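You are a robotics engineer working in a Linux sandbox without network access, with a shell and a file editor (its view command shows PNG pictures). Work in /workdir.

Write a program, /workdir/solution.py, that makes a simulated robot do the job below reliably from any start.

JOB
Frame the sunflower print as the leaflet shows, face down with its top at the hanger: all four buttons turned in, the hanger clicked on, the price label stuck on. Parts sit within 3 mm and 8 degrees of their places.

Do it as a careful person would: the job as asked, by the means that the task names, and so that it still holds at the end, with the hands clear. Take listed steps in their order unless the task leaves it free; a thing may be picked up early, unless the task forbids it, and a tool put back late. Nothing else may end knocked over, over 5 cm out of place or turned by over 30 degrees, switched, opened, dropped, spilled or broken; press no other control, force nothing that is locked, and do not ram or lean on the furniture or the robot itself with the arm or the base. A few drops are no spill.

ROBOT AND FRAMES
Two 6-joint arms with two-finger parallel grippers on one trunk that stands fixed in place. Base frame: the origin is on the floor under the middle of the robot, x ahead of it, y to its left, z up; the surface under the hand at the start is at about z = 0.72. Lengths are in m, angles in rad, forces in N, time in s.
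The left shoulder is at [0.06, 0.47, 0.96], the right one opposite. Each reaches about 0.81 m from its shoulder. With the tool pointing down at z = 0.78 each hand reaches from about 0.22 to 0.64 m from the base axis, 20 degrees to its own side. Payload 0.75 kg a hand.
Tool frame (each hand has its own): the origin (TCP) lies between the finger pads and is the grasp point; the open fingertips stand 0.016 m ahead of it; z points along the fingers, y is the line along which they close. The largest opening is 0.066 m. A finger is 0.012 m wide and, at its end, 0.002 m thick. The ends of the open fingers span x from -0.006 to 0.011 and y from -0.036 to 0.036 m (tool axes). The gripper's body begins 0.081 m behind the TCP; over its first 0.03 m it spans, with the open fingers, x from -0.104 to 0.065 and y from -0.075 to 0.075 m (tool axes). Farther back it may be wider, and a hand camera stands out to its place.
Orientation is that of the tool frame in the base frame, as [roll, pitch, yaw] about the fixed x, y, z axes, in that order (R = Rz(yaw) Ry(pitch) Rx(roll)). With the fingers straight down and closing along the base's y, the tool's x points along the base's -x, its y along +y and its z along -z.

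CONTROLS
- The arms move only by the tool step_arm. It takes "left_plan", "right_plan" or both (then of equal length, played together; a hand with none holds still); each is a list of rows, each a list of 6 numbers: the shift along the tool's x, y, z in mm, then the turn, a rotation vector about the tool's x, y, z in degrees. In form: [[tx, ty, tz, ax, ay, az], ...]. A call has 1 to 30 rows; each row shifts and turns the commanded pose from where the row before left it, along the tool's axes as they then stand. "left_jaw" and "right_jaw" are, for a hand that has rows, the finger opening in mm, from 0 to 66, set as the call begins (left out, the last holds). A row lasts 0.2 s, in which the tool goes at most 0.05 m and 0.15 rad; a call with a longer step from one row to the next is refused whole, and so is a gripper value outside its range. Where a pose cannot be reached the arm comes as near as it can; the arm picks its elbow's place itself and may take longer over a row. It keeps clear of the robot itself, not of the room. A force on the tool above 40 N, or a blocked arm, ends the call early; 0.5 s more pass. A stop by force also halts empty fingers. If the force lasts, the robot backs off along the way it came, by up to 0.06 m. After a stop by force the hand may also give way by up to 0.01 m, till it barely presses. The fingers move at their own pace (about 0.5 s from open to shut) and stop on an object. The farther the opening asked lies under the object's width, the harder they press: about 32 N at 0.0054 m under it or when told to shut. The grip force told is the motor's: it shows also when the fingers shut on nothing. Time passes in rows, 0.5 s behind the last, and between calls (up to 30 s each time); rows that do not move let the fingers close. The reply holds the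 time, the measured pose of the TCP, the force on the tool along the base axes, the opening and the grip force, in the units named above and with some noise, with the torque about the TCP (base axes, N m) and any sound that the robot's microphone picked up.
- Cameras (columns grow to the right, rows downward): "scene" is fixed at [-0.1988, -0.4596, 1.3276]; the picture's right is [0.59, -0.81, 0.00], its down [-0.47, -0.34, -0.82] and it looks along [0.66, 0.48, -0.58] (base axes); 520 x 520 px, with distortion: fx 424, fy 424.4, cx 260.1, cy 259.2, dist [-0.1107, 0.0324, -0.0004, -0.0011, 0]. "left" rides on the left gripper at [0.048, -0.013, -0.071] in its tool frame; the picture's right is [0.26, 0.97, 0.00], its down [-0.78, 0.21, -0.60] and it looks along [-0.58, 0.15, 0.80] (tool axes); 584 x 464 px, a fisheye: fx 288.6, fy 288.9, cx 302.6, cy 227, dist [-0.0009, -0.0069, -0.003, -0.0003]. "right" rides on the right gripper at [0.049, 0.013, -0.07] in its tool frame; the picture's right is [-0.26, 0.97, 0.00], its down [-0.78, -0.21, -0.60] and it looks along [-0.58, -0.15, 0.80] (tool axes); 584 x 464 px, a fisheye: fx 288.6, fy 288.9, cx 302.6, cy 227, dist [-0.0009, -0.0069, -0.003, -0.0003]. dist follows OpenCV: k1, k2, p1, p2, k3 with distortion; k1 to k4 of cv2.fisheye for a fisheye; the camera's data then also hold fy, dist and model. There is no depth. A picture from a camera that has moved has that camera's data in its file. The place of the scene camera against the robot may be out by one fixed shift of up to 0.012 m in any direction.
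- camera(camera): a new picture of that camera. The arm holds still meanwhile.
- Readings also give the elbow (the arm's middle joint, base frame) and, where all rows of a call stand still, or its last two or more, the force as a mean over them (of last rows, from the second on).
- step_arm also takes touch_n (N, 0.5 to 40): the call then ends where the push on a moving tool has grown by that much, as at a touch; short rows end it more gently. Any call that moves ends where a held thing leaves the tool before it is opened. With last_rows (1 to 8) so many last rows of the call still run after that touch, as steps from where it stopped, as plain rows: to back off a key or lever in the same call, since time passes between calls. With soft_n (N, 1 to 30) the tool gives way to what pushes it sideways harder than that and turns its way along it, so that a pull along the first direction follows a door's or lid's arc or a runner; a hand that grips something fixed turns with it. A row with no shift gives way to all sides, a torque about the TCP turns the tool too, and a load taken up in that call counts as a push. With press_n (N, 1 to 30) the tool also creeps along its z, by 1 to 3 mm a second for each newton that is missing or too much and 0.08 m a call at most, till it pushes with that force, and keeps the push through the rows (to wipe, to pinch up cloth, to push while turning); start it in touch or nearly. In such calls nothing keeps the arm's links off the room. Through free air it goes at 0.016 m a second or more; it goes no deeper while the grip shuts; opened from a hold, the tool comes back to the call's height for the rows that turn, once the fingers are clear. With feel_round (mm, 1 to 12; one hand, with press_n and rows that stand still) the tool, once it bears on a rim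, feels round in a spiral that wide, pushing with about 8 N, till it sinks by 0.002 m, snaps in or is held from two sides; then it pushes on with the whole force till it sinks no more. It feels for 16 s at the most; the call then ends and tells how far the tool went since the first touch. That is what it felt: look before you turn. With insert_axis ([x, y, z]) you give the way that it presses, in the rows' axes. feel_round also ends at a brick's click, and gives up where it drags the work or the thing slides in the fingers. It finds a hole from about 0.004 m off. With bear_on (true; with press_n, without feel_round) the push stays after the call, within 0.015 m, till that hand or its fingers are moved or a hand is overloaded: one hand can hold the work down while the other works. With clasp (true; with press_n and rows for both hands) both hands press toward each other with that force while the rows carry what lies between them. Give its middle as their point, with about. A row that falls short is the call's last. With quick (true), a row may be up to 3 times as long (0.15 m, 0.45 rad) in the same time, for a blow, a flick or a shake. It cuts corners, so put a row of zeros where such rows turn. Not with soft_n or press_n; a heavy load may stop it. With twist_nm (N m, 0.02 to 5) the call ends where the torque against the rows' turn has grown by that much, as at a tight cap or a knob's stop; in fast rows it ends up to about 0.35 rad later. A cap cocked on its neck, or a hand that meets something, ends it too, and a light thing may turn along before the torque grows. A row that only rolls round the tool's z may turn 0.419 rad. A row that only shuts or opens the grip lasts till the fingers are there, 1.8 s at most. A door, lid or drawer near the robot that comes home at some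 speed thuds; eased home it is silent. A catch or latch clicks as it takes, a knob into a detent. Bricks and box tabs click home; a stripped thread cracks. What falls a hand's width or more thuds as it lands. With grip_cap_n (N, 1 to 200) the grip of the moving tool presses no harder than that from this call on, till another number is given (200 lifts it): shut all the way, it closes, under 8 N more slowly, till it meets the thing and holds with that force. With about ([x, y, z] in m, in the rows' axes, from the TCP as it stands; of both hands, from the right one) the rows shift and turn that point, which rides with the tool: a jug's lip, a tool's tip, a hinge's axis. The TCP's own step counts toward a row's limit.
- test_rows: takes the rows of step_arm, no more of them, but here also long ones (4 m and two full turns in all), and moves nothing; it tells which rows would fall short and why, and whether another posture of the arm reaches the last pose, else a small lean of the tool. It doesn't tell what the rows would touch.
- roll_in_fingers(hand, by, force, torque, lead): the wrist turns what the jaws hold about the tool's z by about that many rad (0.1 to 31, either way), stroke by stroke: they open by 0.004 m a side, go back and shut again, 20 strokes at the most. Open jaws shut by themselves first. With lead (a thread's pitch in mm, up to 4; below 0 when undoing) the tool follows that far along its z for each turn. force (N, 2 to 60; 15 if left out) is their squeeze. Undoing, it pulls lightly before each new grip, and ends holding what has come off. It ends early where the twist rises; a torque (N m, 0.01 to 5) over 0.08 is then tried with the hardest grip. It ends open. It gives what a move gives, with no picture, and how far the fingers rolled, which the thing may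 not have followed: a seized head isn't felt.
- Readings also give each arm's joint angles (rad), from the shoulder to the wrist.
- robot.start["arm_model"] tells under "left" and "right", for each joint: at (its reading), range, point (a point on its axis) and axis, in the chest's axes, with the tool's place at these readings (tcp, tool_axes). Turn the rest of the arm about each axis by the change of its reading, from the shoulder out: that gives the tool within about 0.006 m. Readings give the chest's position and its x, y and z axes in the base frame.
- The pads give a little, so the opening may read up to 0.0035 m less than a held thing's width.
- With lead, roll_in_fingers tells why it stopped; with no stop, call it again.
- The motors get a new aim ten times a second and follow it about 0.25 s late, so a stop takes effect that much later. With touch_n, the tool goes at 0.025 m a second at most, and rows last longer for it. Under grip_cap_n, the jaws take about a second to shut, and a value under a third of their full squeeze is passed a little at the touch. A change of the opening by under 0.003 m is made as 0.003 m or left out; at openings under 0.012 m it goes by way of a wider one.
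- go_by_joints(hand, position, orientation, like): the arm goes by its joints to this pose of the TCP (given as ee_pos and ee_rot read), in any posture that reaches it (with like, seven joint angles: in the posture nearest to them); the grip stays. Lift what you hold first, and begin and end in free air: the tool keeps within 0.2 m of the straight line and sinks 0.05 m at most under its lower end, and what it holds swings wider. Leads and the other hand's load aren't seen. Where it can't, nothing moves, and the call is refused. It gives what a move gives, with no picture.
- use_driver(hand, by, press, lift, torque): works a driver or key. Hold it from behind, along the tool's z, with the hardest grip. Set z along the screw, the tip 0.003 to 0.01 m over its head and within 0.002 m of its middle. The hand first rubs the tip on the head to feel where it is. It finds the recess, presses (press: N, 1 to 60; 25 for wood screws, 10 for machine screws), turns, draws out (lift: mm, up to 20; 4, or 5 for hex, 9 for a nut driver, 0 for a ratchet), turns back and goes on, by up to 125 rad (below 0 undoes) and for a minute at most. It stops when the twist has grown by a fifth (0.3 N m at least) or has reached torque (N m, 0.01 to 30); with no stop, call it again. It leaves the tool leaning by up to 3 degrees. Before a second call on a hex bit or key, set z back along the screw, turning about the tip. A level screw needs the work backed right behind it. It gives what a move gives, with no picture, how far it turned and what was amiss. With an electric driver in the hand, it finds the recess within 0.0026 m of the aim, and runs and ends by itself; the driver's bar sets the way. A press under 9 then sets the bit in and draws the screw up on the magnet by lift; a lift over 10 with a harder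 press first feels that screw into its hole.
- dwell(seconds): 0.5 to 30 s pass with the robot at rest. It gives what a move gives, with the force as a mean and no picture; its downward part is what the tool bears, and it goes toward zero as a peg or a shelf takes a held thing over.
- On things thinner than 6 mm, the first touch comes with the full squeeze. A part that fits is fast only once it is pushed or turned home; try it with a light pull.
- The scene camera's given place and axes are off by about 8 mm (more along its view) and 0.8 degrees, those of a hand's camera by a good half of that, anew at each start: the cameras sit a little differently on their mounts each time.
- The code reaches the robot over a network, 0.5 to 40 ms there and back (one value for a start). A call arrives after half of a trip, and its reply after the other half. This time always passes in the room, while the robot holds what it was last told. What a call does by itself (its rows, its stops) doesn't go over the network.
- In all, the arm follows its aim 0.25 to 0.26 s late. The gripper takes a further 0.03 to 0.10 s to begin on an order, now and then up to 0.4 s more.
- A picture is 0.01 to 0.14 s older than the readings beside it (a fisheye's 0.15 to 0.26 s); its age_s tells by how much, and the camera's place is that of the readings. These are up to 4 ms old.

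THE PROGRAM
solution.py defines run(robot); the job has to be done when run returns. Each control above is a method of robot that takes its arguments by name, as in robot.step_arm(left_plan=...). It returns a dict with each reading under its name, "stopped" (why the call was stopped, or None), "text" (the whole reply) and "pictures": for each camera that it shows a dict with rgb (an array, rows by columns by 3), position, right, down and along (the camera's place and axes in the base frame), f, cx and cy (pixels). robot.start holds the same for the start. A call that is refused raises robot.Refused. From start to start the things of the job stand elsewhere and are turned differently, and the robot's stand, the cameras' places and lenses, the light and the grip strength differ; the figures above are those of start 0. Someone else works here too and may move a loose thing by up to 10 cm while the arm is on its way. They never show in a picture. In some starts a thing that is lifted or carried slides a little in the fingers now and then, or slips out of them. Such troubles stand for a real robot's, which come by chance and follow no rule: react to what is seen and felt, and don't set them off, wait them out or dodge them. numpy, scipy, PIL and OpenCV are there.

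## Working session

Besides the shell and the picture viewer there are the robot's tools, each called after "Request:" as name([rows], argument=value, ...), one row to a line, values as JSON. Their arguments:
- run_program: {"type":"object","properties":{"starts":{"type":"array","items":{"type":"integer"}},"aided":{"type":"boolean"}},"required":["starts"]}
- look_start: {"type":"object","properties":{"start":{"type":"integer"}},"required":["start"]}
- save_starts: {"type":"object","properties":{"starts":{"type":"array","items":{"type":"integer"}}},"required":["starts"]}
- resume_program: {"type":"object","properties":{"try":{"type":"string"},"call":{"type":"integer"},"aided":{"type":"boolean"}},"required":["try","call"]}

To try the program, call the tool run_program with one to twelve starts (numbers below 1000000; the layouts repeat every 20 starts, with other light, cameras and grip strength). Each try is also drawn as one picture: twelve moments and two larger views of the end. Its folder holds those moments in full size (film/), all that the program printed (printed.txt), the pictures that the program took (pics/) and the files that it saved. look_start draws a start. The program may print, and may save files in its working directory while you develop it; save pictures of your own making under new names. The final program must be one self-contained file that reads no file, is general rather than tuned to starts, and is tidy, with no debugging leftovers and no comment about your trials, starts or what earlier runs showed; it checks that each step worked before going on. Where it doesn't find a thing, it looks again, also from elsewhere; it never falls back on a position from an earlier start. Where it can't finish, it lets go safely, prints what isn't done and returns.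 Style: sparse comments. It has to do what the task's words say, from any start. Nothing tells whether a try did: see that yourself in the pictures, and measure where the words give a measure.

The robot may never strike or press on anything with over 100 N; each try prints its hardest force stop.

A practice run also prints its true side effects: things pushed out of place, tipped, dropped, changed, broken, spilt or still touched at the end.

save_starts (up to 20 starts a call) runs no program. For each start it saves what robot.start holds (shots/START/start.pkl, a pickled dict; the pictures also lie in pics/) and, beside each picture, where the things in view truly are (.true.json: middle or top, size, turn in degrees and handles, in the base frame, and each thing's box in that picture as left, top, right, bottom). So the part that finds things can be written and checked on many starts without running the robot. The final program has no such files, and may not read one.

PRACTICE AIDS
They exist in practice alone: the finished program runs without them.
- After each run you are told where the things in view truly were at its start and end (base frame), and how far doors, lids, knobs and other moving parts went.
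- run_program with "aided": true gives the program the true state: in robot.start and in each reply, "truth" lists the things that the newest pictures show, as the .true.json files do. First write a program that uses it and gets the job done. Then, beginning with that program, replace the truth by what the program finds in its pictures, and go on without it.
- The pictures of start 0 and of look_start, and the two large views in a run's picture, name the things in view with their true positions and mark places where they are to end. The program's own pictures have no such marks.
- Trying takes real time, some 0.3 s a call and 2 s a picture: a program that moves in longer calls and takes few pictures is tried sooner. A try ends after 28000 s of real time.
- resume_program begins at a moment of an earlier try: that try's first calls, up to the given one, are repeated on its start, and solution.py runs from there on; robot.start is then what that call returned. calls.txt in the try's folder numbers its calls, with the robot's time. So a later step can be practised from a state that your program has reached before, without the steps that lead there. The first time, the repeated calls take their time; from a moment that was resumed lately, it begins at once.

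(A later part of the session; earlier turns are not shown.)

View /workdir/v/a.png

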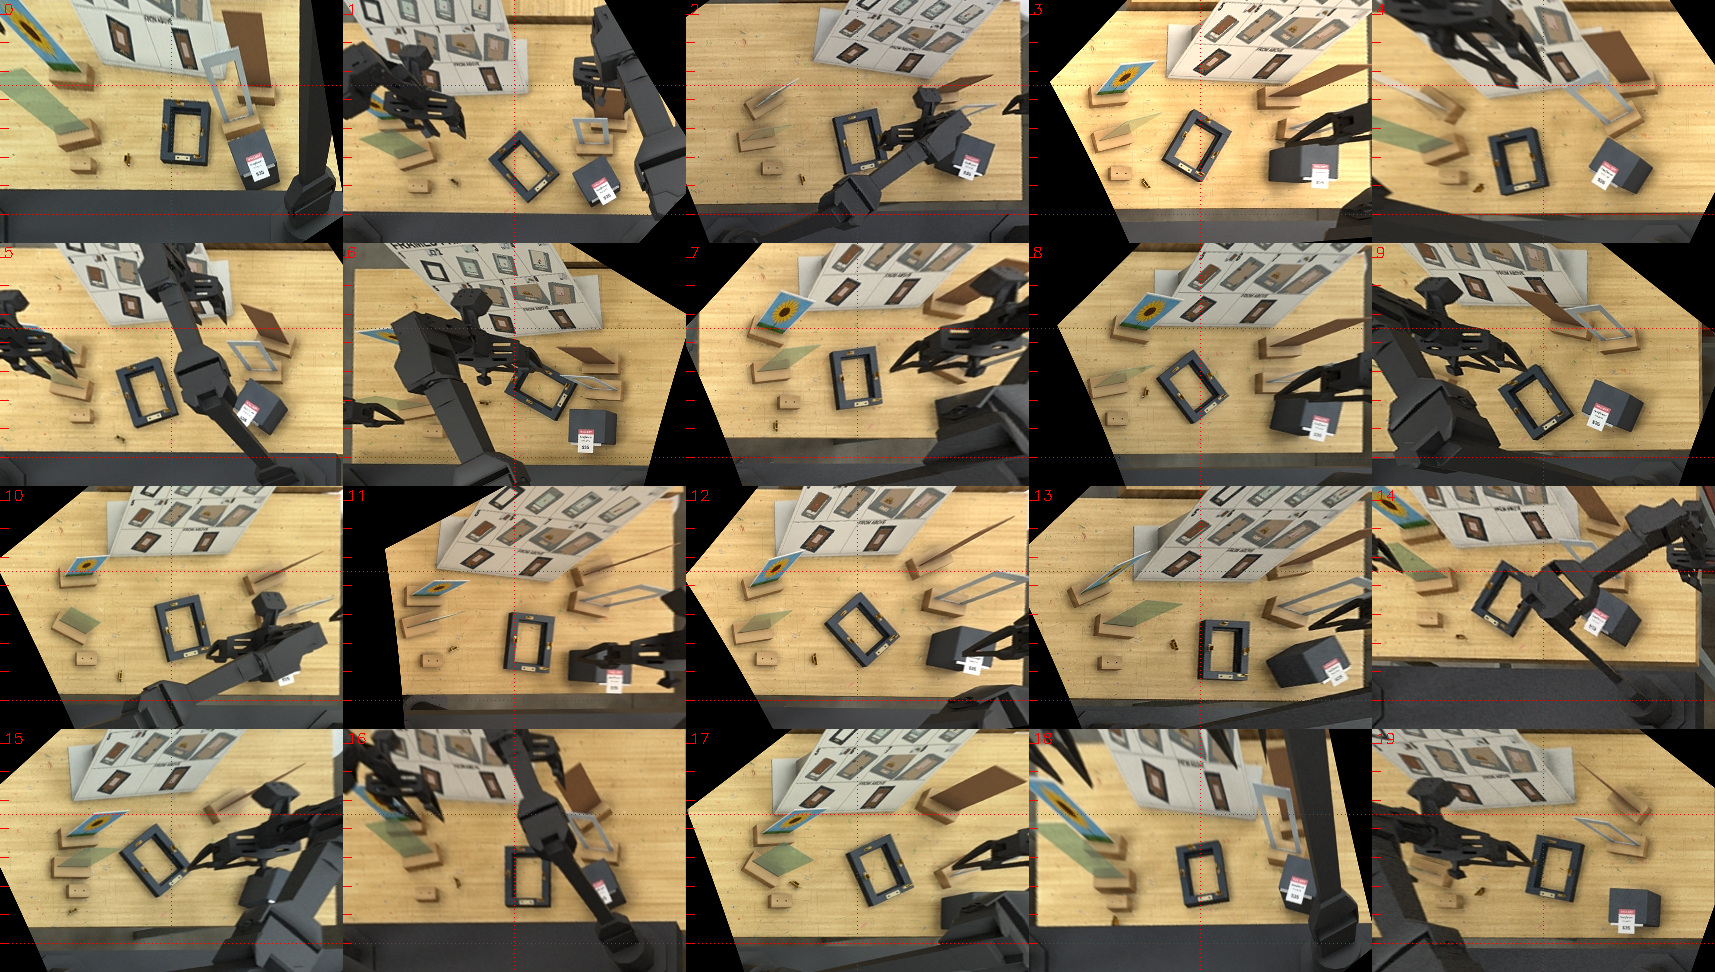

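```bash
cd /workdir; ls; ls dev runs; cat dev/base.py
```

```text
dev
devlib.py
err13.pkl
pics
runs
shots
solution.py
start0
t1.py
t2.py
t3.py
t4.py
tile.py
truth.py
v
dev:
base.py
cam.py
e1.py
e2.py
e3.py
e4.py
edge.py

runs:
002_start3
003_start13
004_start13
005_start13
006_start13
007_start13
008_start13
import time, pickle
import numpy as np, cv2
from scipy.spatial.transform import Rotation as Rot
np.set_printoptions(precision=4, suppress=True, linewidth=160)
def unit(v):
    v=np.asarray(v,float); return v/np.linalg.norm(v)
def pose(R=None,p=(0,0,0)):
    T=np.eye(4)
    if R is not None: T[:3,:3]=R
    T[:3,3]=p; return T
def rot(v): return Rot.from_rotvec(np.asarray(v,float)).as_matrix()
def rotvec(R): return Rot.from_matrix(R).as_rotvec()
def inv(T): return pose(T[:3,:3].T,-T[:3,:3].T@T[:3,3])
def frame_zy(z,y,p):
    z=unit(z); y=np.asarray(y,float); y=unit(y-z*(y@z)); return pose(np.c_[np.cross(y,z),y,z],p)
def frame_zx(z,x,p):
    z=unit(z); x=np.asarray(x,float); x=unit(x-z*(x@z)); return pose(np.c_[x,np.cross(z,x),z],p)
def between(A,B,s):
    return pose(A[:3,:3]@rot(s*rotvec(A[:3,:3].T@B[:3,:3])),A[:3,3]+s*(B[:3,3]-A[:3,3]))
L1,OFF,L2,L3=np.hypot(.3,.06),np.arctan2(.06,.3),.3,.2
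LO=np.array([-3.054,-1.815,.035,-3.054,-1.832,-3.054]); HI=np.array([3.054,1.221,3.106,3.054,2.199,3.054])
def Rz(a): c,s=np.cos(a),np.sin(a); return np.array([[c,-s,0],[s,c,0],[0,0,1.]])
def Ry(a): c,s=np.cos(a),np.sin(a); return np.array([[c,0,s],[0,1.,0],[-s,0,c]])
def Rx(a): c,s=np.cos(a),np.sin(a); return np.array([[1.,0,0],[0,c,-s],[0,s,c]])
def fk(S,q):
    A=Rz(q[0]); e=S+L1*A@[np.sin(q[1]+OFF),0,np.cos(q[1]+OFF)]
    B=A@Ry(q[1]+q[2]); w=e+L2*B[:,2]
    R=B@Rz(q[3])@Ry(q[4])@Rz(q[5])
    return pose(R,w+L3*R[:,2])
def ik_all(S,T,margin=0.05):
    w=T[:3,3]-L3*T[:3,2]-S
    d=np.linalg.norm(w); c=(d*d-L1*L1-L2*L2)/(2*L1*L2)
    if abs(c)>0.985: return []
    b=np.arccos(c); a1=np.arctan2(w[1],w[0])
    up=np.arctan2(np.hypot(w[0],w[1]),w[2])-np.arctan2(L2*np.sin(b),L1+L2*np.cos(b))
    q2=up-OFF; q4=b+OFF
    M=(Rz(a1)@Ry(q2+q4)).T@T[:3,:3]
    out=[]
    for s in (1,-1):
        q=np.array([a1,q2,q4,np.arctan2(s*M[1,2],s*M[0,2]),s*np.arccos(np.clip(M[2,2],-1,1)),np.arctan2(s*M[2,1],-s*M[2,0])])
        if np.all(q>LO+margin) and np.all(q<HI-margin): out.append(q)
    return out
LOG=[]
class Arm:
    def __init__(s,robot,side):
        s.robot=robot; s.side=side; s.sign=np.array([-1,1,1,-1,1,-1.]) if side=='left' else np.ones(6)
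        s.S=np.array([0.06,0.47 if side=='left' else -0.47,0.96]); s.take(robot.start); s.cmd=s.T.copy()
    def take(s,r):
        n=s.side; s.r=r
        s.T=pose(Rot.from_euler('xyz',r[n+'_ee_rot']).as_matrix(),r[n+'_ee_pos'])
        s.q=np.delete(np.array(r[n+'_joint angles']),2)*s.sign; s.F=np.array(r[n+'_ft_force']); s.gap=r[n+'_finger_gap']
    def rows(s,Ts):
        out=[];c=s.cmd
        for T in Ts:
            D=inv(c)@T; out.append([float(x) for x in np.r_[D[:3,3]*1000,np.degrees(rotvec(D[:3,:3]))]]); c=T
        return out
    def play(s,Ts,jaw=None,**kw):
        for i in range(0,len(Ts),30):
            part=Ts[i:i+30]; a={s.side+'_plan':s.rows(part)}
            if jaw is not None: a[s.side+'_jaw']=jaw
            t=time.time()
            r=s.robot.step_arm(**a,**kw); s.take(r); s.cmd=part[-1]
            s.report(time.time()-t)
            if r['stopped']: break
        return r
    def report(s,dt=0):
        r=s.r
        print(s.side,'t=%.1f'%r['time'],'dp',(s.T[:3,3]-s.cmd[:3,3])*1000,'dr',np.degrees(rotvec(s.T[:3,:3]@s.cmd[:3,:3].T)).round(1),'F',s.F,'q',s.q,r['stopped'],list(r.get('pictures',{})),'%.1f'%dt)
    def move(s,T,step=0.03,turn=0.1,**kw):
        D=inv(s.cmd)@T
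        n=int(max(1,np.ceil(np.linalg.norm(D[:3,3])/step),np.ceil(np.linalg.norm(rotvec(D[:3,:3]))/turn)))
        return s.play([between(s.cmd,T,(i+1)/n) for i in range(n)],**kw)
    def look(s,tag='',cam=None):
        r=s.robot.camera(camera=cam or s.side)
        LOG.append((tag,cam or s.side,r,s.r)); return r['pictures'][cam or s.side]
    def near(s,T,q=None):
        q=s.q if q is None else q
        c=ik_all(s.S,T)
        return min(c,key=lambda a:np.abs(a-q).sum()) if c else None
    def joint(s,T,q1=None,**kw):
        q0=s.near(s.cmd); q1=s.near(T) if q1 is None else q1
        if q1 is None: print('unreachable',T[:3,3]); return None
        n=int(max(1,np.ceil(np.abs(q1-q0).max()/0.1)))
        while True:
            Ts=[s.cmd]+[fk(s.S,q0+(q1-q0)*(i+1)/n) for i in range(n)]
            D=[inv(a)@b for a,b in zip(Ts,Ts[1:])]
            if max(np.linalg.norm(d[:3,3]) for d in D)<0.04 and max(np.linalg.norm(rotvec(d[:3,:3])) for d in D)<0.14: break
            n+=1
        return s.play(Ts[1:],**kw)
def cam_in_tool(arm):
    st=arm.robot.start; p=st['pictures'][arm.side]; n=arm.side
    T=pose(Rot.from_euler('xyz',st[n+'_ee_rot']).as_matrix(),st[n+'_ee_pos'])
    return inv(T)@pose(np.c_[p['right'],p['down'],p['along']],p['position'])
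def save(): pickle.dump(LOG,open('log.pkl','wb'))
```

```bash
cd /workdir; cat dev/cam.py dev/edge.py devlib.py truth.py; cat t1.py
```

```text
class Cam:
    def __init__(s,p,T=None):
        s.rgb=np.asarray(p['rgb']); s.f=np.array([p['f'],p.get('fy',p['f'])]); s.c=np.array([p['cx'],p['cy']])
        s.k=np.array(p.get('dist',[0]*5),float); s.fish=p.get('model')=='fisheye'
        s.T=pose(np.c_[p['right'],p['down'],p['along']],p['position']) if T is None else T
        u,_,vt=np.linalg.svd(s.T[:3,:3]); s.T[:3,:3]=u@vt
    def px(s,X):
        X=np.asarray(X,float); k=s.k
        if s.fish:
            r=np.hypot(X[...,0],X[...,1])+1e-12; t=np.arctan2(r,X[...,2]); t2=np.minimum(t*t,2.5)
            d=t*(1+t2*(k[0]+t2*(k[1]+t2*(k[2]+t2*k[3]))))/r
            return X[...,:2]*d[...,None]*s.f+s.c
        x=X[...,0]/X[...,2]; y=X[...,1]/X[...,2]; r2=x*x+y*y; d=1+r2*(k[0]+r2*(k[1]+r2*k[4]))
        return np.stack([x*d+2*k[2]*x*y+k[3]*(r2+2*x*x),y*d+k[2]*(r2+2*y*y)+2*k[3]*x*y],-1)*s.f+s.c
    def proj(s,P,T=None):
        T=s.T if T is None else T
        return s.px((np.asarray(P,float)-T[:3,3])@T[:3,:3])
    def ray(s,uv):
        uv=np.asarray(uv,float); m=(uv-s.c)/s.f; k=s.k
        if s.fish:
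            d=np.linalg.norm(m,axis=-1)+1e-12; t=d.copy()
            for _ in range(8): t2=np.minimum(t*t,2.5); t=d/(1+t2*(k[0]+t2*(k[1]+t2*(k[2]+t2*k[3]))))
            return np.concatenate([m*(np.sin(t)/d)[...,None],np.cos(t)[...,None]],-1)
        X=np.concatenate([m,np.ones_like(m[...,:1])],-1)
        for _ in range(10): X[...,:2]+=(uv-s.px(X))/s.f
        return X/np.linalg.norm(X,axis=-1,keepdims=True)
    def hit(s,uv,z,T=None):
        T=s.T if T is None else T
        d=s.ray(uv)@T[:3,:3].T
        return T[:3,3]+d*((z-T[2,3])/d[...,2])[...,None]
    def ortho(s,P,xr,yr,res,T=None):
        x,y=np.meshgrid(np.arange(xr[0],xr[1],res),np.arange(yr[1],yr[0],-res))
        uv=s.proj(P[:3,3]+x[...,None]*P[:3,0]+y[...,None]*P[:3,1],T).astype(np.float32)
        return cv2.remap(s.rgb,uv[...,0],uv[...,1],cv2.INTER_CUBIC)
def rect(w,h,z,cx=0,cy=0):
    c=[(cx-w/2,cy-h/2,z),(cx+w/2,cy-h/2,z),(cx+w/2,cy+h/2,z),(cx-w/2,cy+h/2,z)]
    return [(c[i],c[(i+1)%4]) for i in range(4)]
def along(edges,step,trim=0.001):
    P=[];D=[];I=[]
    for i,(a,b) in enumerate(edges):
        a=np.array(a,float);b=np.array(b,float);l=np.linalg.norm(b-a);d=(b-a)/l
        n=max(2,int(l/step)); s=np.linspace(min(trim,l/4),l-min(trim,l/4),n)
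        P.append(a+s[:,None]*d);D.append(np.tile(d,(n,1)));I.append(np.full(n,i))
    return np.concatenate(P),np.concatenate(D),np.concatenate(I)
def hidden(P,eye,lo,hi,eps=2e-4):
    d=eye-P; d=np.where(np.abs(d)<1e-9,1e-9,d)
    a=(lo[None]+eps-P[:,None])/d[:,None]; b=(hi[None]-eps-P[:,None])/d[:,None]
    t0=np.minimum(a,b).max(2); t1=np.maximum(a,b).min(2)
    return ((t1>np.maximum(t0,0))&(t0<1)).any(1)
def sample(img,uv):
    uv=uv.astype(np.float32)
    return cv2.remap(img,uv[...,0],uv[...,1],cv2.INTER_LINEAR,borderMode=cv2.BORDER_REPLICATE)
def profiles(cam,img,X,Xd,reach):
    uv=cam.px(X); t=cam.px(Xd)-uv; t/=np.linalg.norm(t,axis=1,keepdims=True)+1e-12
    n=np.c_[t[:,1],-t[:,0]]; s=np.arange(-reach-1.5,reach+1.51,0.5)
    g=uv[:,None]+s[None,:,None]*n[:,None]
    p=sum(sample(img,g+k*t[:,None]) for k in (-1.2,0,1.2))/3
    return uv,n,s,p
def peaks(g,s,k=3):
    m=(g[:,1:-1]>=g[:,:-2])&(g[:,1:-1]>g[:,2:]); v=np.where(m,g[:,1:-1],0)
    i=np.argsort(-v,1)[:,:k]; r=np.arange(len(g))[:,None]
    a,b,c=g[r,i],g[r,i+1],g[r,i+2]
    off=np.clip(0.5*(a-c)/np.minimum(a-2*b+c,-1e-6),-1,1)
    return s[i+1]+off*(s[1]-s[0]),v[r,i]
def edges_at(cam,img,X,Xd,reach,sign=None):
    uv,n,s,p=profiles(cam,img,X,Xd,reach)
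    d=p[:,4:]-p[:,:-4]
    if d.ndim==2: d=d[...,None]
    g=np.sqrt((d*d).mean(2))
    if sign is not None: g=np.where(d.mean(2)*sign[:,None]>=0,g,0)
    o,v=peaks(g,s[2:-2])
    return uv,n,o,v
def nudge(T,x): return T@pose(rot(x[3:6]),x[:3])
def apply(T,P): return np.asarray(P)@T[:3,:3].T+T[:3,3]
def solve(res,n,scale,iters=3,step=1e-5,prior=None):
    x=np.zeros(n)
    for _ in range(iters):
        r=res(x); J=np.stack([(res(x+step*e)-r)/step for e in np.eye(n)],1)
        w=1/(1+(r/scale)**2); A=J.T@(J*w[:,None]); b=J.T@(r*w)
        if prior is not None: A=A+np.diag(prior**-2.); b=b+x*prior**-2.
        x=x-np.linalg.solve(A+1e-9*np.eye(n),b)
    return x,A
exec(open('/workdir/dev/base.py').read()); exec(open('/workdir/dev/cam.py').read())
from tile import tile
def show(ims,cols=1,out='v/a.png',scale=1,labels=None): tile([np.ascontiguousarray(i[...,::-1]) if i.ndim==3 else i for i in ims],cols,out,scale,labels)
exec(open('/workdir/dev/edge.py').read())
from scipy.optimize import least_squares
def TT(r,n): return pose(Rot.from_euler('xyz',r[n+'_ee_rot']).as_matrix(),r[n+'_ee_pos'])
def draw(im,uv,col=(255,0,0),scale=1):
    for u,v in uv:
        if np.isfinite(u) and abs(u)<5000 and abs(v)<5000: cv2.circle(im,(int(round(((u+.5)*scale-.5)*8)),int(round(((v+.5)*scale-.5)*8))),6,col,-1,cv2.LINE_AA,3)
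    return im
import json,glob
def truth(k):
    d={}
    for c in ['scene','left','right']:
        try: t=json.load(open(f'shots/{k}/pics/000_{c}.true.json'))
        except: continue
        for th in t['things']:
            n=th['name']
            if n=='sheet holder': n+=str(th['centre'])
            d.setdefault(n,th)
    return d
from devlib import *
log=pickle.load(open('runs/005_start13/log.pkl','rb'))
F=pose(Rz(np.radians(-92)),[0.389,-0.051,0.72])
def model(g):
    W,H,w,h,w2,h2,zl,pw,ph,py=g*1e-3
    E=rect(W,H,.016)+rect(W,H,0)+rect(w,h,.016)+rect(w2,h2,zl)+rect(w2,h2,0)+rect(pw,ph,.0162,0,py)
    lo=[];hi=[]
    for (a,b,z) in [(w,h,.016),(w2,h2,zl)]:
        lo+=[[-W/2,-H/2,0],[a/2,-H/2,0],[-W/2,-H/2,0],[-W/2,b/2,0]]; hi+=[[-a/2,H/2,z],[W/2,H/2,z],[W/2,-b/2,z],[W/2,H/2,z]]
    return E,np.array(lo),np.array(hi)
def pts(E,N=None):
    N=[40,50]*10+[14,5]*2
    P=[];D=[];I=[]
    for i,((a,b),n) in enumerate(zip(E,N)):
        a=np.array(a);b=np.array(b);s=np.linspace(.03,.97,n)[:,None];P.append(a+s*(b-a));D.append(np.tile(unit(b-a),(n,1)));I+=[i]*n
    return np.concatenate(P),np.concatenate(D),np.array(I)
g=np.array([151,201,105,155,93,143,4,46,14,-90.])
obs=[]
def fmask(rgb):
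    f=cv2.GaussianBlur(rgb.astype(np.float32),(0,0),1.5); m=((f.max(2)<75)&(f[...,2]<f[...,0]*1.12)).astype(np.uint8)
    m=cv2.morphologyEx(m,cv2.MORPH_OPEN,np.ones((9,9),np.uint8)); return cv2.dilate(m,np.ones((11,11),np.uint8))
for l in log:
    if l[0]!='err': continue
    c=Cam(l[2]['pictures'][l[1]]); img=c.rgb.astype(np.float32); f=cv2.GaussianBlur(img,(0,0),2)
    dark=((f.max(2)<110)&(f[...,2]>f[...,0]*1.1)).astype(np.float32)
    P=along(rect(.128,.178,.016),.004)[0]; uv=c.proj(apply(F,P))
    best=max(((sample(cv2.GaussianBlur(dark,(0,0),4),(uv+[du,dv])[None]).mean(),du,dv) for du in range(-40,41,8) for dv in range(-40,41,8)))
    T=inv(c.T@pose(rot([best[2]/289,-best[1]/289,0])))@F
    obs.append([c,img,fmask(c.rgb),T,l])
def meas(o,reach,use):
    c,img,m,T,l=o; E,lo,hi=model(g); P,D,I=pts(E); eye=inv(T)[:3,3]
    out=((eye-P)*np.c_[D[:,1],-D[:,0],0*D[:,0]]).sum(1)/np.linalg.norm(eye-P,axis=1); k=I//4
    sign=np.choose(k,[np.where(out>0,1,-1),-1,np.where(out<0,-1,1),np.where(out<0,-1,1),1,1])
    uv,n,off,v=edges_at(c,img,apply(T,P),apply(T,P+D*1e-3),reach,sign)
    ok=~hidden(P,eye,lo,hi)&(sample(m,uv[None])[0]==0)&(v[:,0]>use)&(uv[:,1]>3)&(uv[:,1]<460)
    ok&=~((k==0)&(out>-0.02)&(out<0.2))&~((k==2)&(out<0.0)&(out>-0.2))&~((k==3)&(out<0.0)&(out>-0.7))
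    return ok,uv+n*off[:,:1],n,np.minimum(v[:,0]/30,1)
for o in obs:
    for reach in [14,10,8,5,3,2]:
        ok,t,n,w=meas(o,reach,40); P=pts(model(g)[0])[0]
        x,_=solve(lambda x:(((o[0].px(apply(nudge(o[3],x),P))-t)*n).sum(1)*w)[ok],6,reach/4,prior=np.r_[[.003]*3,[.01]*3] if reach>5 else None)
        o[3]=nudge(o[3],x)
for it in range(7):
    M=[meas(o,3 if it<4 else 1.5,6) for o in obs]
    def res(x):
        gg=g+1e3*np.r_[x[0],0,x[1:9]]; P=pts(model(gg)[0])[0]
        return np.concatenate([(((o[0].px(apply(nudge(o[3],x[9+6*i:15+6*i]),P))-t)*n).sum(1)*w)[ok] for i,(o,(ok,t,n,w)) in enumerate(zip(obs,M))])
    x,_=solve(res,9+6*len(obs),0.5,2)
    print((g+1e3*np.r_[x[0],0,x[1:9]]).round(2),np.median(np.abs(res(x)))); g=g+1e3*np.r_[x[0],0,x[1:9]]
    for i,o in enumerate(obs): o[3]=nudge(o[3],x[9+6*i:15+6*i])
pickle.dump([(o[4][1],o[4][3],o[0].T,o[3]) for o in obs],open('err13.pkl','wb'))
for o in obs:
    Tc=F@inv(o[3]); n=o[4][1]; Tt=TT(o[4][3],n); C=inv(Tt)@o[0].T; Tr=Tc@inv(C)
    print(n,((Tr[:3,3]-Tt[:3,3])*1000).round(1),np.degrees(rotvec(Tr[:3,:3]@Tt[:3,:3].T)).round(1),np.degrees(rotvec(Tt[:3,:3].T@Tr[:3,:3])).round(1),np.delete(o[4][3][n+'_joint angles'],2))
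ims=[]
for o in obs[:2]:
    E,lo,hi=model(g); P=pts(E)[0]; P=P[~hidden(P,inv(o[3])[:3,3],lo,hi)]
    ims.append(draw(cv2.resize(o[0].rgb,None,fx=3,fy=3,interpolation=cv2.INTER_CUBIC),o[0].px(apply(o[3],P)),scale=3)[50:900,500:1400])
show(ims,2)
```

```bash
cd /workdir; cat t2.py t3.py; cat tile.py; cat dev/e4.py; python -c "
import json
t=json.load(open('shots/0/pics/000_scene.true.json'))
print(json.dumps(t)[:5000])"
```

```text
from devlib import *
H=pickle.load(open('runs/005_start13/hyst.pkl','rb'))
S=np.array([.06,.47,.96])
for j in range(3):
    h=[x for x in H if x[0]==j]
    qs=[min(ik_all(S,x[3]),key=lambda a:np.abs(a-x[2]).sum()) for x in h]
    print(j,' '.join('%5.1f'%((q[j]-h[0][1][j])*1000+5) for q in qs))
D=pickle.load(open('err13.pkl','rb'))
F=pose(Rz(np.radians(-92)),[0.389,-0.051,0.72])
def grav(S,q):
    # torque from unit masses
    A=Rz(q[0]); e=S+L1*A@[np.sin(q[1]+OFF),0,np.cos(q[1]+OFF)]; B=A@Ry(q[1]+q[2]); w=e+L2*B[:,2]; C=B@Rz(q[3]); R=C@Ry(q[4])@Rz(q[5])
    m=[(0.8,S+.65*(e-S)),(0.75,e+.55*(w-e)),(0.85,w+R@[-0.008,0,0.085])]
    ax=[(A[:,2],S,0),(A[:,1],S,0),(A[:,1],e,1),(B[:,2],w,2),(C[:,1],w,2),(R[:,2],w,2)]
    return np.array([sum(a@np.cross(p-o,[0,0,-9.8*k]) for k,p in m[i:]) for a,o,i in ax])
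for side in ['left','right']:
    S=np.array([.06,.47 if side=='left' else -.47,.96]); sg=np.array([-1,1,1,-1,1,-1.]) if side=='left' else np.ones(6)
    d=[]
    for n,r,Tc,T in D:
        if n!=side: continue
        Tt=TT(r,n); q0=np.delete(r[n+'_joint angles'],2)*sg; q=min(ik_all(S,Tt,0),key=lambda a:np.abs(a-q0).sum())
        d.append((q,inv(Tt)@Tc,F@inv(T),grav(S,q)))
    for name,use in [('off',0),('off+comp',1),('off+comp+lash',2)]:
        def res(x):
            out=[]
            for q,C,Tc,g in d:
                dq=x[:6]+(use>0)*x[12:18]*g+(use>1)*x[18:24]*np.tanh(g/0.01)
                E=inv(fk(S,q+dq)@nudge(C,x[6:12])@pose(None,[0,0,.2]))@nudge(F,np.r_[x[24:26],0,0,0,x[26]])@inv(F)@Tc@pose(None,[0,0,.2])
                out+=list(E[:3,3]/.0005)+list(rotvec(E[:3,:3])/.002)
            return np.array(out)
        x,A=solve(res,27,3,8,prior=np.r_[[.02]*6,[.003]*3,[.005]*3,.01,.003,.005,.02,.02,.02,[.01]*6,.0004,.0004,.005])
        r=res(x).reshape(-1,6)
        print(side,name,'rms mm',(r[:,:3].std(0)*.5).round(2),'deg',np.degrees(r[:,3:].std(0)*.002).round(2)); print('  ',(x*1000).round(1))
    for (q,C,Tc,g),rr in zip(d,r): print(g.round(2),(rr[:3]*.5).round(1),np.degrees(rr[3:]*.002).round(2))
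from devlib import *
log=pickle.load(open('runs/005_start13/log.pkl','rb'))
obs=[]; keys={}
def add(key,p,r,side):
    c=Cam(p); C=inv(TT(r,side))@c.T
    if key not in keys: keys[key]=[len(keys),C]
    img=np.sqrt(c.rgb.astype(np.float32).mean(2)/255)*255
    obs.append((key,c,img,r[side+'_finger_gap']))
for k in range(20):
    s=pickle.load(open(f'shots/{k}/start.pkl','rb'))
    for side in ['left','right']: add((k,side),s['pictures'][side],s,side)
for l in log:
    if l[0]=='gap' and l[3][l[1]+'_finger_gap']>0.02: add((13,l[1]),l[2]['pictures'][l[1]],l[3],l[1])
    if l[0]=='err' and len(obs)%3==0 and 0: add((13,l[1]),l[2]['pictures'][l[1]],l[3],l[1])
for side in ['left','right']: print(np.mean([C for (k,s),(i,C) in keys.items() if s==side],0).round(5))
g=np.array([[11,0,16],[1,0,16], [1,0,16],[-13,5,-45], [11,1.5,16],[18,17,-28]])*1e-3
def pts(g,gap):
    P=[];D=[];S=[]
    for s in (1,-1):
        for i,n in enumerate([8,30,24]):
            a,b=[p*[1,s,1]+[0,s*gap/2,0] for p in g[2*i:2*i+2]]; t=np.linspace(.15 if i==0 else .05,.85 if i==0 else 1,n)[:,None]
            P.append(a+t*(b-a));D.append(np.tile(unit(b-a),(n,1)));S+=[s*(-1 if i<2 else 1)]*n
    return np.concatenate(P),np.concatenate(D),np.array(S)
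M={k:C.copy() for k,(i,C) in keys.items()}
def meas(o,C,reach):
    P,D,S=pts(g,o[3]); T=inv(C)
    uv,n,off,v=edges_at(o[1],o[2],apply(T,P),apply(T,P+D*1e-3),reach,S)
    return uv+n*off[:,:1],n,np.minimum(v[:,0]/40,1)*(v[:,0]>10)
# coarse
for key in keys:
    o=[o for o in obs if o[0]==key][0]; P,D,S=pts(g,o[3]); best=[]
    sm=cv2.GaussianBlur(o[2],(0,0),1.5)
    for dx in np.arange(-9,9.1,1.5):
      for dy in np.arange(-9,9.1,1):
        X=np.array([apply(inv(pose(None,[dx*1e-3,dy*1e-3,dz*1e-3])@M[key]),np.r_[P,P+D*1e-3]) for dz in np.arange(-9,9.1,1.5)])
        uv=o[1].px(X); t=uv[:,len(P):]-uv[:,:len(P)]; uv=uv[:,:len(P)]; t/=np.linalg.norm(t,axis=2,keepdims=True); n=np.stack([t[...,1],-t[...,0]],-1)*S[:,None]
        sc=(np.minimum(sample(sm,uv+2.5*n),150)-np.minimum(sample(sm,uv-2.5*n),150)).mean(1); i=sc.argmax(); best.append((sc[i],dx,dy,-9+1.5*i))
    b=max(best); M[key]=pose(None,np.array(b[1:])*1e-3)@M[key]
idx=[(0,2),(1,2),(2,0),(2,1),(3,0),(3,1),(4,0),(4,1),(5,0),(5,1),(0,1),(1,1)]
for it,reach in enumerate([6,6,4,3,3,2,2]):
    Ms=[meas(o,M[o[0]],reach) for o in obs]; n0=len(idx)
    def unpack(x):
        gg=g.copy()
        for (a,b),v in zip(idx,x): gg[a,b]+=v
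        return gg,{k:nudge(M[k],x[n0+6*i:n0+6+6*i]) for k,(i,C) in keys.items()}
    def res(x):
        gg,MM=unpack(x); out=[]; PP={gap:pts(gg,gap)[0] for gap in set(o[3] for o in obs)}
        for o,(t,n,w) in zip(obs,Ms): out.append(((o[1].px(apply(inv(MM[o[0]]),PP[o[3]]))-t)*n).sum(1)*w)
        for k,(i,C) in keys.items():
            E=inv(C)@MM[k]; out.append(np.r_[E[:3,3]/.004,rotvec(E[:3,:3])/.005]*0.3)
        return np.concatenate(out)
    x,_=solve(res,n0+6*len(keys),max(.7,reach/4),1,prior=np.r_[[.003]*10,.0003,.0003,[1]*6*len(keys)]); r=res(x); g,M=unpack(x); print((g*1000).round(2).tolist(),np.median(np.abs(r)))
d=np.array([np.r_[(M[k][:3,3]-C[:3,3])*1000,np.degrees(rotvec(M[k][:3,:3]@C[:3,:3].T))] for k,(i,C) in keys.items()])
print(d.mean(0),d.std(0),np.abs(d).max(0)); print(np.linalg.norm(d[:,:3],axis=1).round(1)); print(d[26:28])
for s in ['left','right']: E=inv(keys[(13,s)][1])@M[(13,s)]; print(E[:3,3]*1000,rotvec(E[:3,:3])*1000)
show([draw(cv2.resize(o[1].rgb,None,fx=2,fy=2),o[1].px(apply(inv(M[o[0]]),pts(g,o[3])[0])),scale=2)[200:800,100:1100] for o in [obs[0],obs[5],obs[41],obs[45]]],2)
import sys,cv2,numpy as np
def tile(ims,cols,out,scale=1,labels=None):
    ims=[cv2.imread(i) if isinstance(i,str) else i for i in ims]
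    ims=[cv2.resize(i,None,fx=scale,fy=scale,interpolation=cv2.INTER_CUBIC if scale>1 else cv2.INTER_AREA) for i in ims]
    h=max(i.shape[0] for i in ims);w=max(i.shape[1] for i in ims)
    rows=(len(ims)+cols-1)//cols
    o=np.zeros((rows*h,cols*w,3),np.uint8)
    for k,i in enumerate(ims):
        if i.ndim==2:i=cv2.cvtColor(i,cv2.COLOR_GRAY2BGR)
        i=i.copy()
        if labels: cv2.putText(i,str(labels[k]),(3,14),0,0.5,(0,0,255),1)
        o[k//cols*h:k//cols*h+i.shape[0],k%cols*w:k%cols*w+i.shape[1]]=i
    cv2.imwrite(out,o)
if __name__=='__main__':
    tile(sys.argv[4:],int(sys.argv[2]),sys.argv[1],float(sys.argv[3]),[s.split('/')[-1] for s in sys.argv[4:]])
def run(robot):
    L=Arm(robot,'left'); R=Arm(robot,'right'); L.report=R.report=lambda *a:None
    rng=np.random.default_rng(1); D=[]
    db=np.array([.006,.02,.009,.007,.007,.007])
    for A,T0 in [(L,frame_zy([0.85,0,-0.5],[0,0,1],[0.38,0.1,0.95])),(L,frame_zx([0.1,-0.2,-1],[-1,0,0],[0.35,0.2,0.95])),(R,frame_zy([0.85,0.2,-0.5],[0,0,1],[0.38,-0.1,0.95]))]:
        A.joint(T0); q0=A.near(A.cmd)
        for k in range(50):
            q=A.near(A.T); 
            a=rng.uniform(0.3,2.2,6)*db*np.where(rng.uniform(-1,1,6)*db*2+(q0-q)>0,1,-1)*(rng.uniform(size=6)<0.8)
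            A.play([fk(A.S,q+a),fk(A.S,q)],quick=False if np.linalg.norm(fk(A.S,q+a)[:3,3]-A.cmd[:3,3])<0.045 else True)
            D.append((A.side,q,a,A.near(A.T)-q,A.F))
    pickle.dump(D,open('pulse.pkl','wb'))
    # contact
    A=L; A.joint(frame_zx([0,0,-1],[-1,0,0],[0.27,0.13,0.78]),jaw=0)
    for z in np.arange(0.75,0.695,-0.005):
        A.move(frame_zx([0,0,-1],[-1,0,0],[0.27,0.13,z])); print('%.3f'%z,A.T[:3,3],A.F,A.r['stopped'])
    A.move(frame_zx([0,0,-1],[-1,0,0],[0.27,0.13,0.77]))
    print(A.T[:3,3])
    A.move(frame_zx([0,0,-1],[-1,0,0],[0.27,0.13,0.70]),step=0.005,touch_n=5); print(A.T[:3,3],A.F,A.r['stopped'])
    r=robot.step_arm(left_plan=[[0,0,-30,0,0,0],[0]*6]); A.take(r); print(A.T[:3,3])
    r=robot.go_by_joints(hand='left',position=[0.27,0.13,0.77],orientation=[np.pi,0,np.pi]); A.take(r); print(A.T[:3,3],r['time'])
    r=robot.step_arm(left_plan=[[0]*6]); A.take(r); print(A.T[:3,3],r['time'])
{"time_s": 0.0, "things": [{"name": "picture frame", "centre": [0.453, -0.057, 0.728], "size": [0.151, 0.201, 0.016], "yaw": -94.0, "tilt": 0, "foot_top_z": [0.72, 0.736], "box": [236, 243, 342, 316]}, {"name": "glass pane", "centre": [0.439, 0.305, 0.802], "size": [0.102, 0.152, 0.002], "yaw": -77.0, "tilt": 89, "foot_top_z": [0.726, 0.878], "box": [151, 175, 192, 229]}, {"name": "window mat", "centre": [0.488, -0.243, 0.802], "size": [0.102, 0.152, 0.002], "yaw": -73.0, "tilt": 91, "foot_top_z": [0.726, 0.878], "box": [349, 235, 411, 300]}, {"name": "sunflower print", "centre": [0.637, 0.324, 0.802], "size": [0.102, 0.152, 0.002], "yaw": -94.0, "tilt": 89, "foot_top_z": [0.726, 0.878], "box": [203, 151, 231, 201]}, {"name": "backing board", "centre": [0.593, -0.299, 0.802], "size": [0.102, 0.152, 0.003], "yaw": -93.0, "tilt": 90, "foot_top_z": [0.726, 0.878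], "box": [394, 218, 453, 289]}, {"name": "price label", "centre": [0.278, -0.319, 0.795], "size": [0.05, 0.075, 0.0], "yaw": -69.0, "tilt": 0, "foot_top_z": [0.795, 0.796], "box": [350, 335, 384, 375]}, {"name": "picture hanger", "centre": [0.364, 0.143, 0.725], "size": [0.04, 0.01, 0.017], "yaw": 173.0, "tilt": 90, "foot_top_z": [0.72, 0.73], "box": [194, 260, 207, 271]}, {"name": "label feeder", "centre": [0.32, -0.303, 0.757], "size": [0.12, 0.118, 0.075], "yaw": -69.0, "tilt": 0, "foot_top_z": [0.72, 0.795], "box": [328, 308, 405, 391]}, {"name": "left turn button", "centre": [0.459, 0.003, 0.741], "handles": [[0.457, 0.004, 0.744]], "moves": "turns", "axis": [0.0, 0.0, 1.0], "pivot": [0.468, 0.003, 0.736], "now": 0.0, "shut_open": [0.0, 90.0], "box": [268, 257, 276, 264]}, {"name": "top turn button", "centre": [0.364, -0.103, 0.741], "handles": [[0.364, -0.105, 0.744]], "moves": "turns", "axis": [0.0, 0.0, 1.0], "pivot": [0.364, -0.094, 0.736], "now": 0.0, "shut_open": [0.0, 90.0], "box": [280, 297, 291, 304]}, {"name": "sheet holder", "centre": [0.486, -0.244, 0.731], "size": [0.124, 0.068, 0.022], "yaw": -73.0, "tilt": 0, "foot_top_z": [0.72, 0.742], "box": [340, 279, 404, 318]}, {"name": "right turn button", "centre": [0.447, -0.117, 0.741], "handles": [[0.449, -0.118, 0.744]], "moves": "turns", "axis": [0.0, 0.0, 1.0], "pivot": [0.437, -0.117, 0.736], "now": 0.0, "shut_open": [0.0, 90.0], "box": [307, 278, 316, 288]}, {"name": "hanger block", "centre": [0.34, 0.29, 0.729], "size": [0.07, 0.044, 0.018], "yaw": -90.0, "tilt": 0, "foot_top_z": [0.72, 0.738], "box": [135, 237, 167, 259]}, {"name": "sheet holder", "centre": [0.593, -0.299, 0.731], "size": [0.124, 0.068, 0.022], "yaw": -93.0, "tilt": 0, "foot_top_z": [0.72, 0.742], "box": [382, 263, 447, 306]}, {"name":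 "bottom turn button", "centre": [0.539, -0.043, 0.741], "handles": [[0.54, -0.04, 0.744]], "moves": "turns", "axis": [0.0, 0.0, 1.0], "pivot": [0.539, -0.052, 0.736], "now": 0.0, "shut_open": [0.0, 90.0], "box": [302, 248, 311, 257]}, {"name": "sheet holder", "centre": [0.44, 0.305, 0.731], "size": [0.124, 0.068, 0.022], "yaw": -77.0, "tilt": 0, "foot_top_z": [0.72, 0.742], "box": [148, 215, 202, 243]}]}
```

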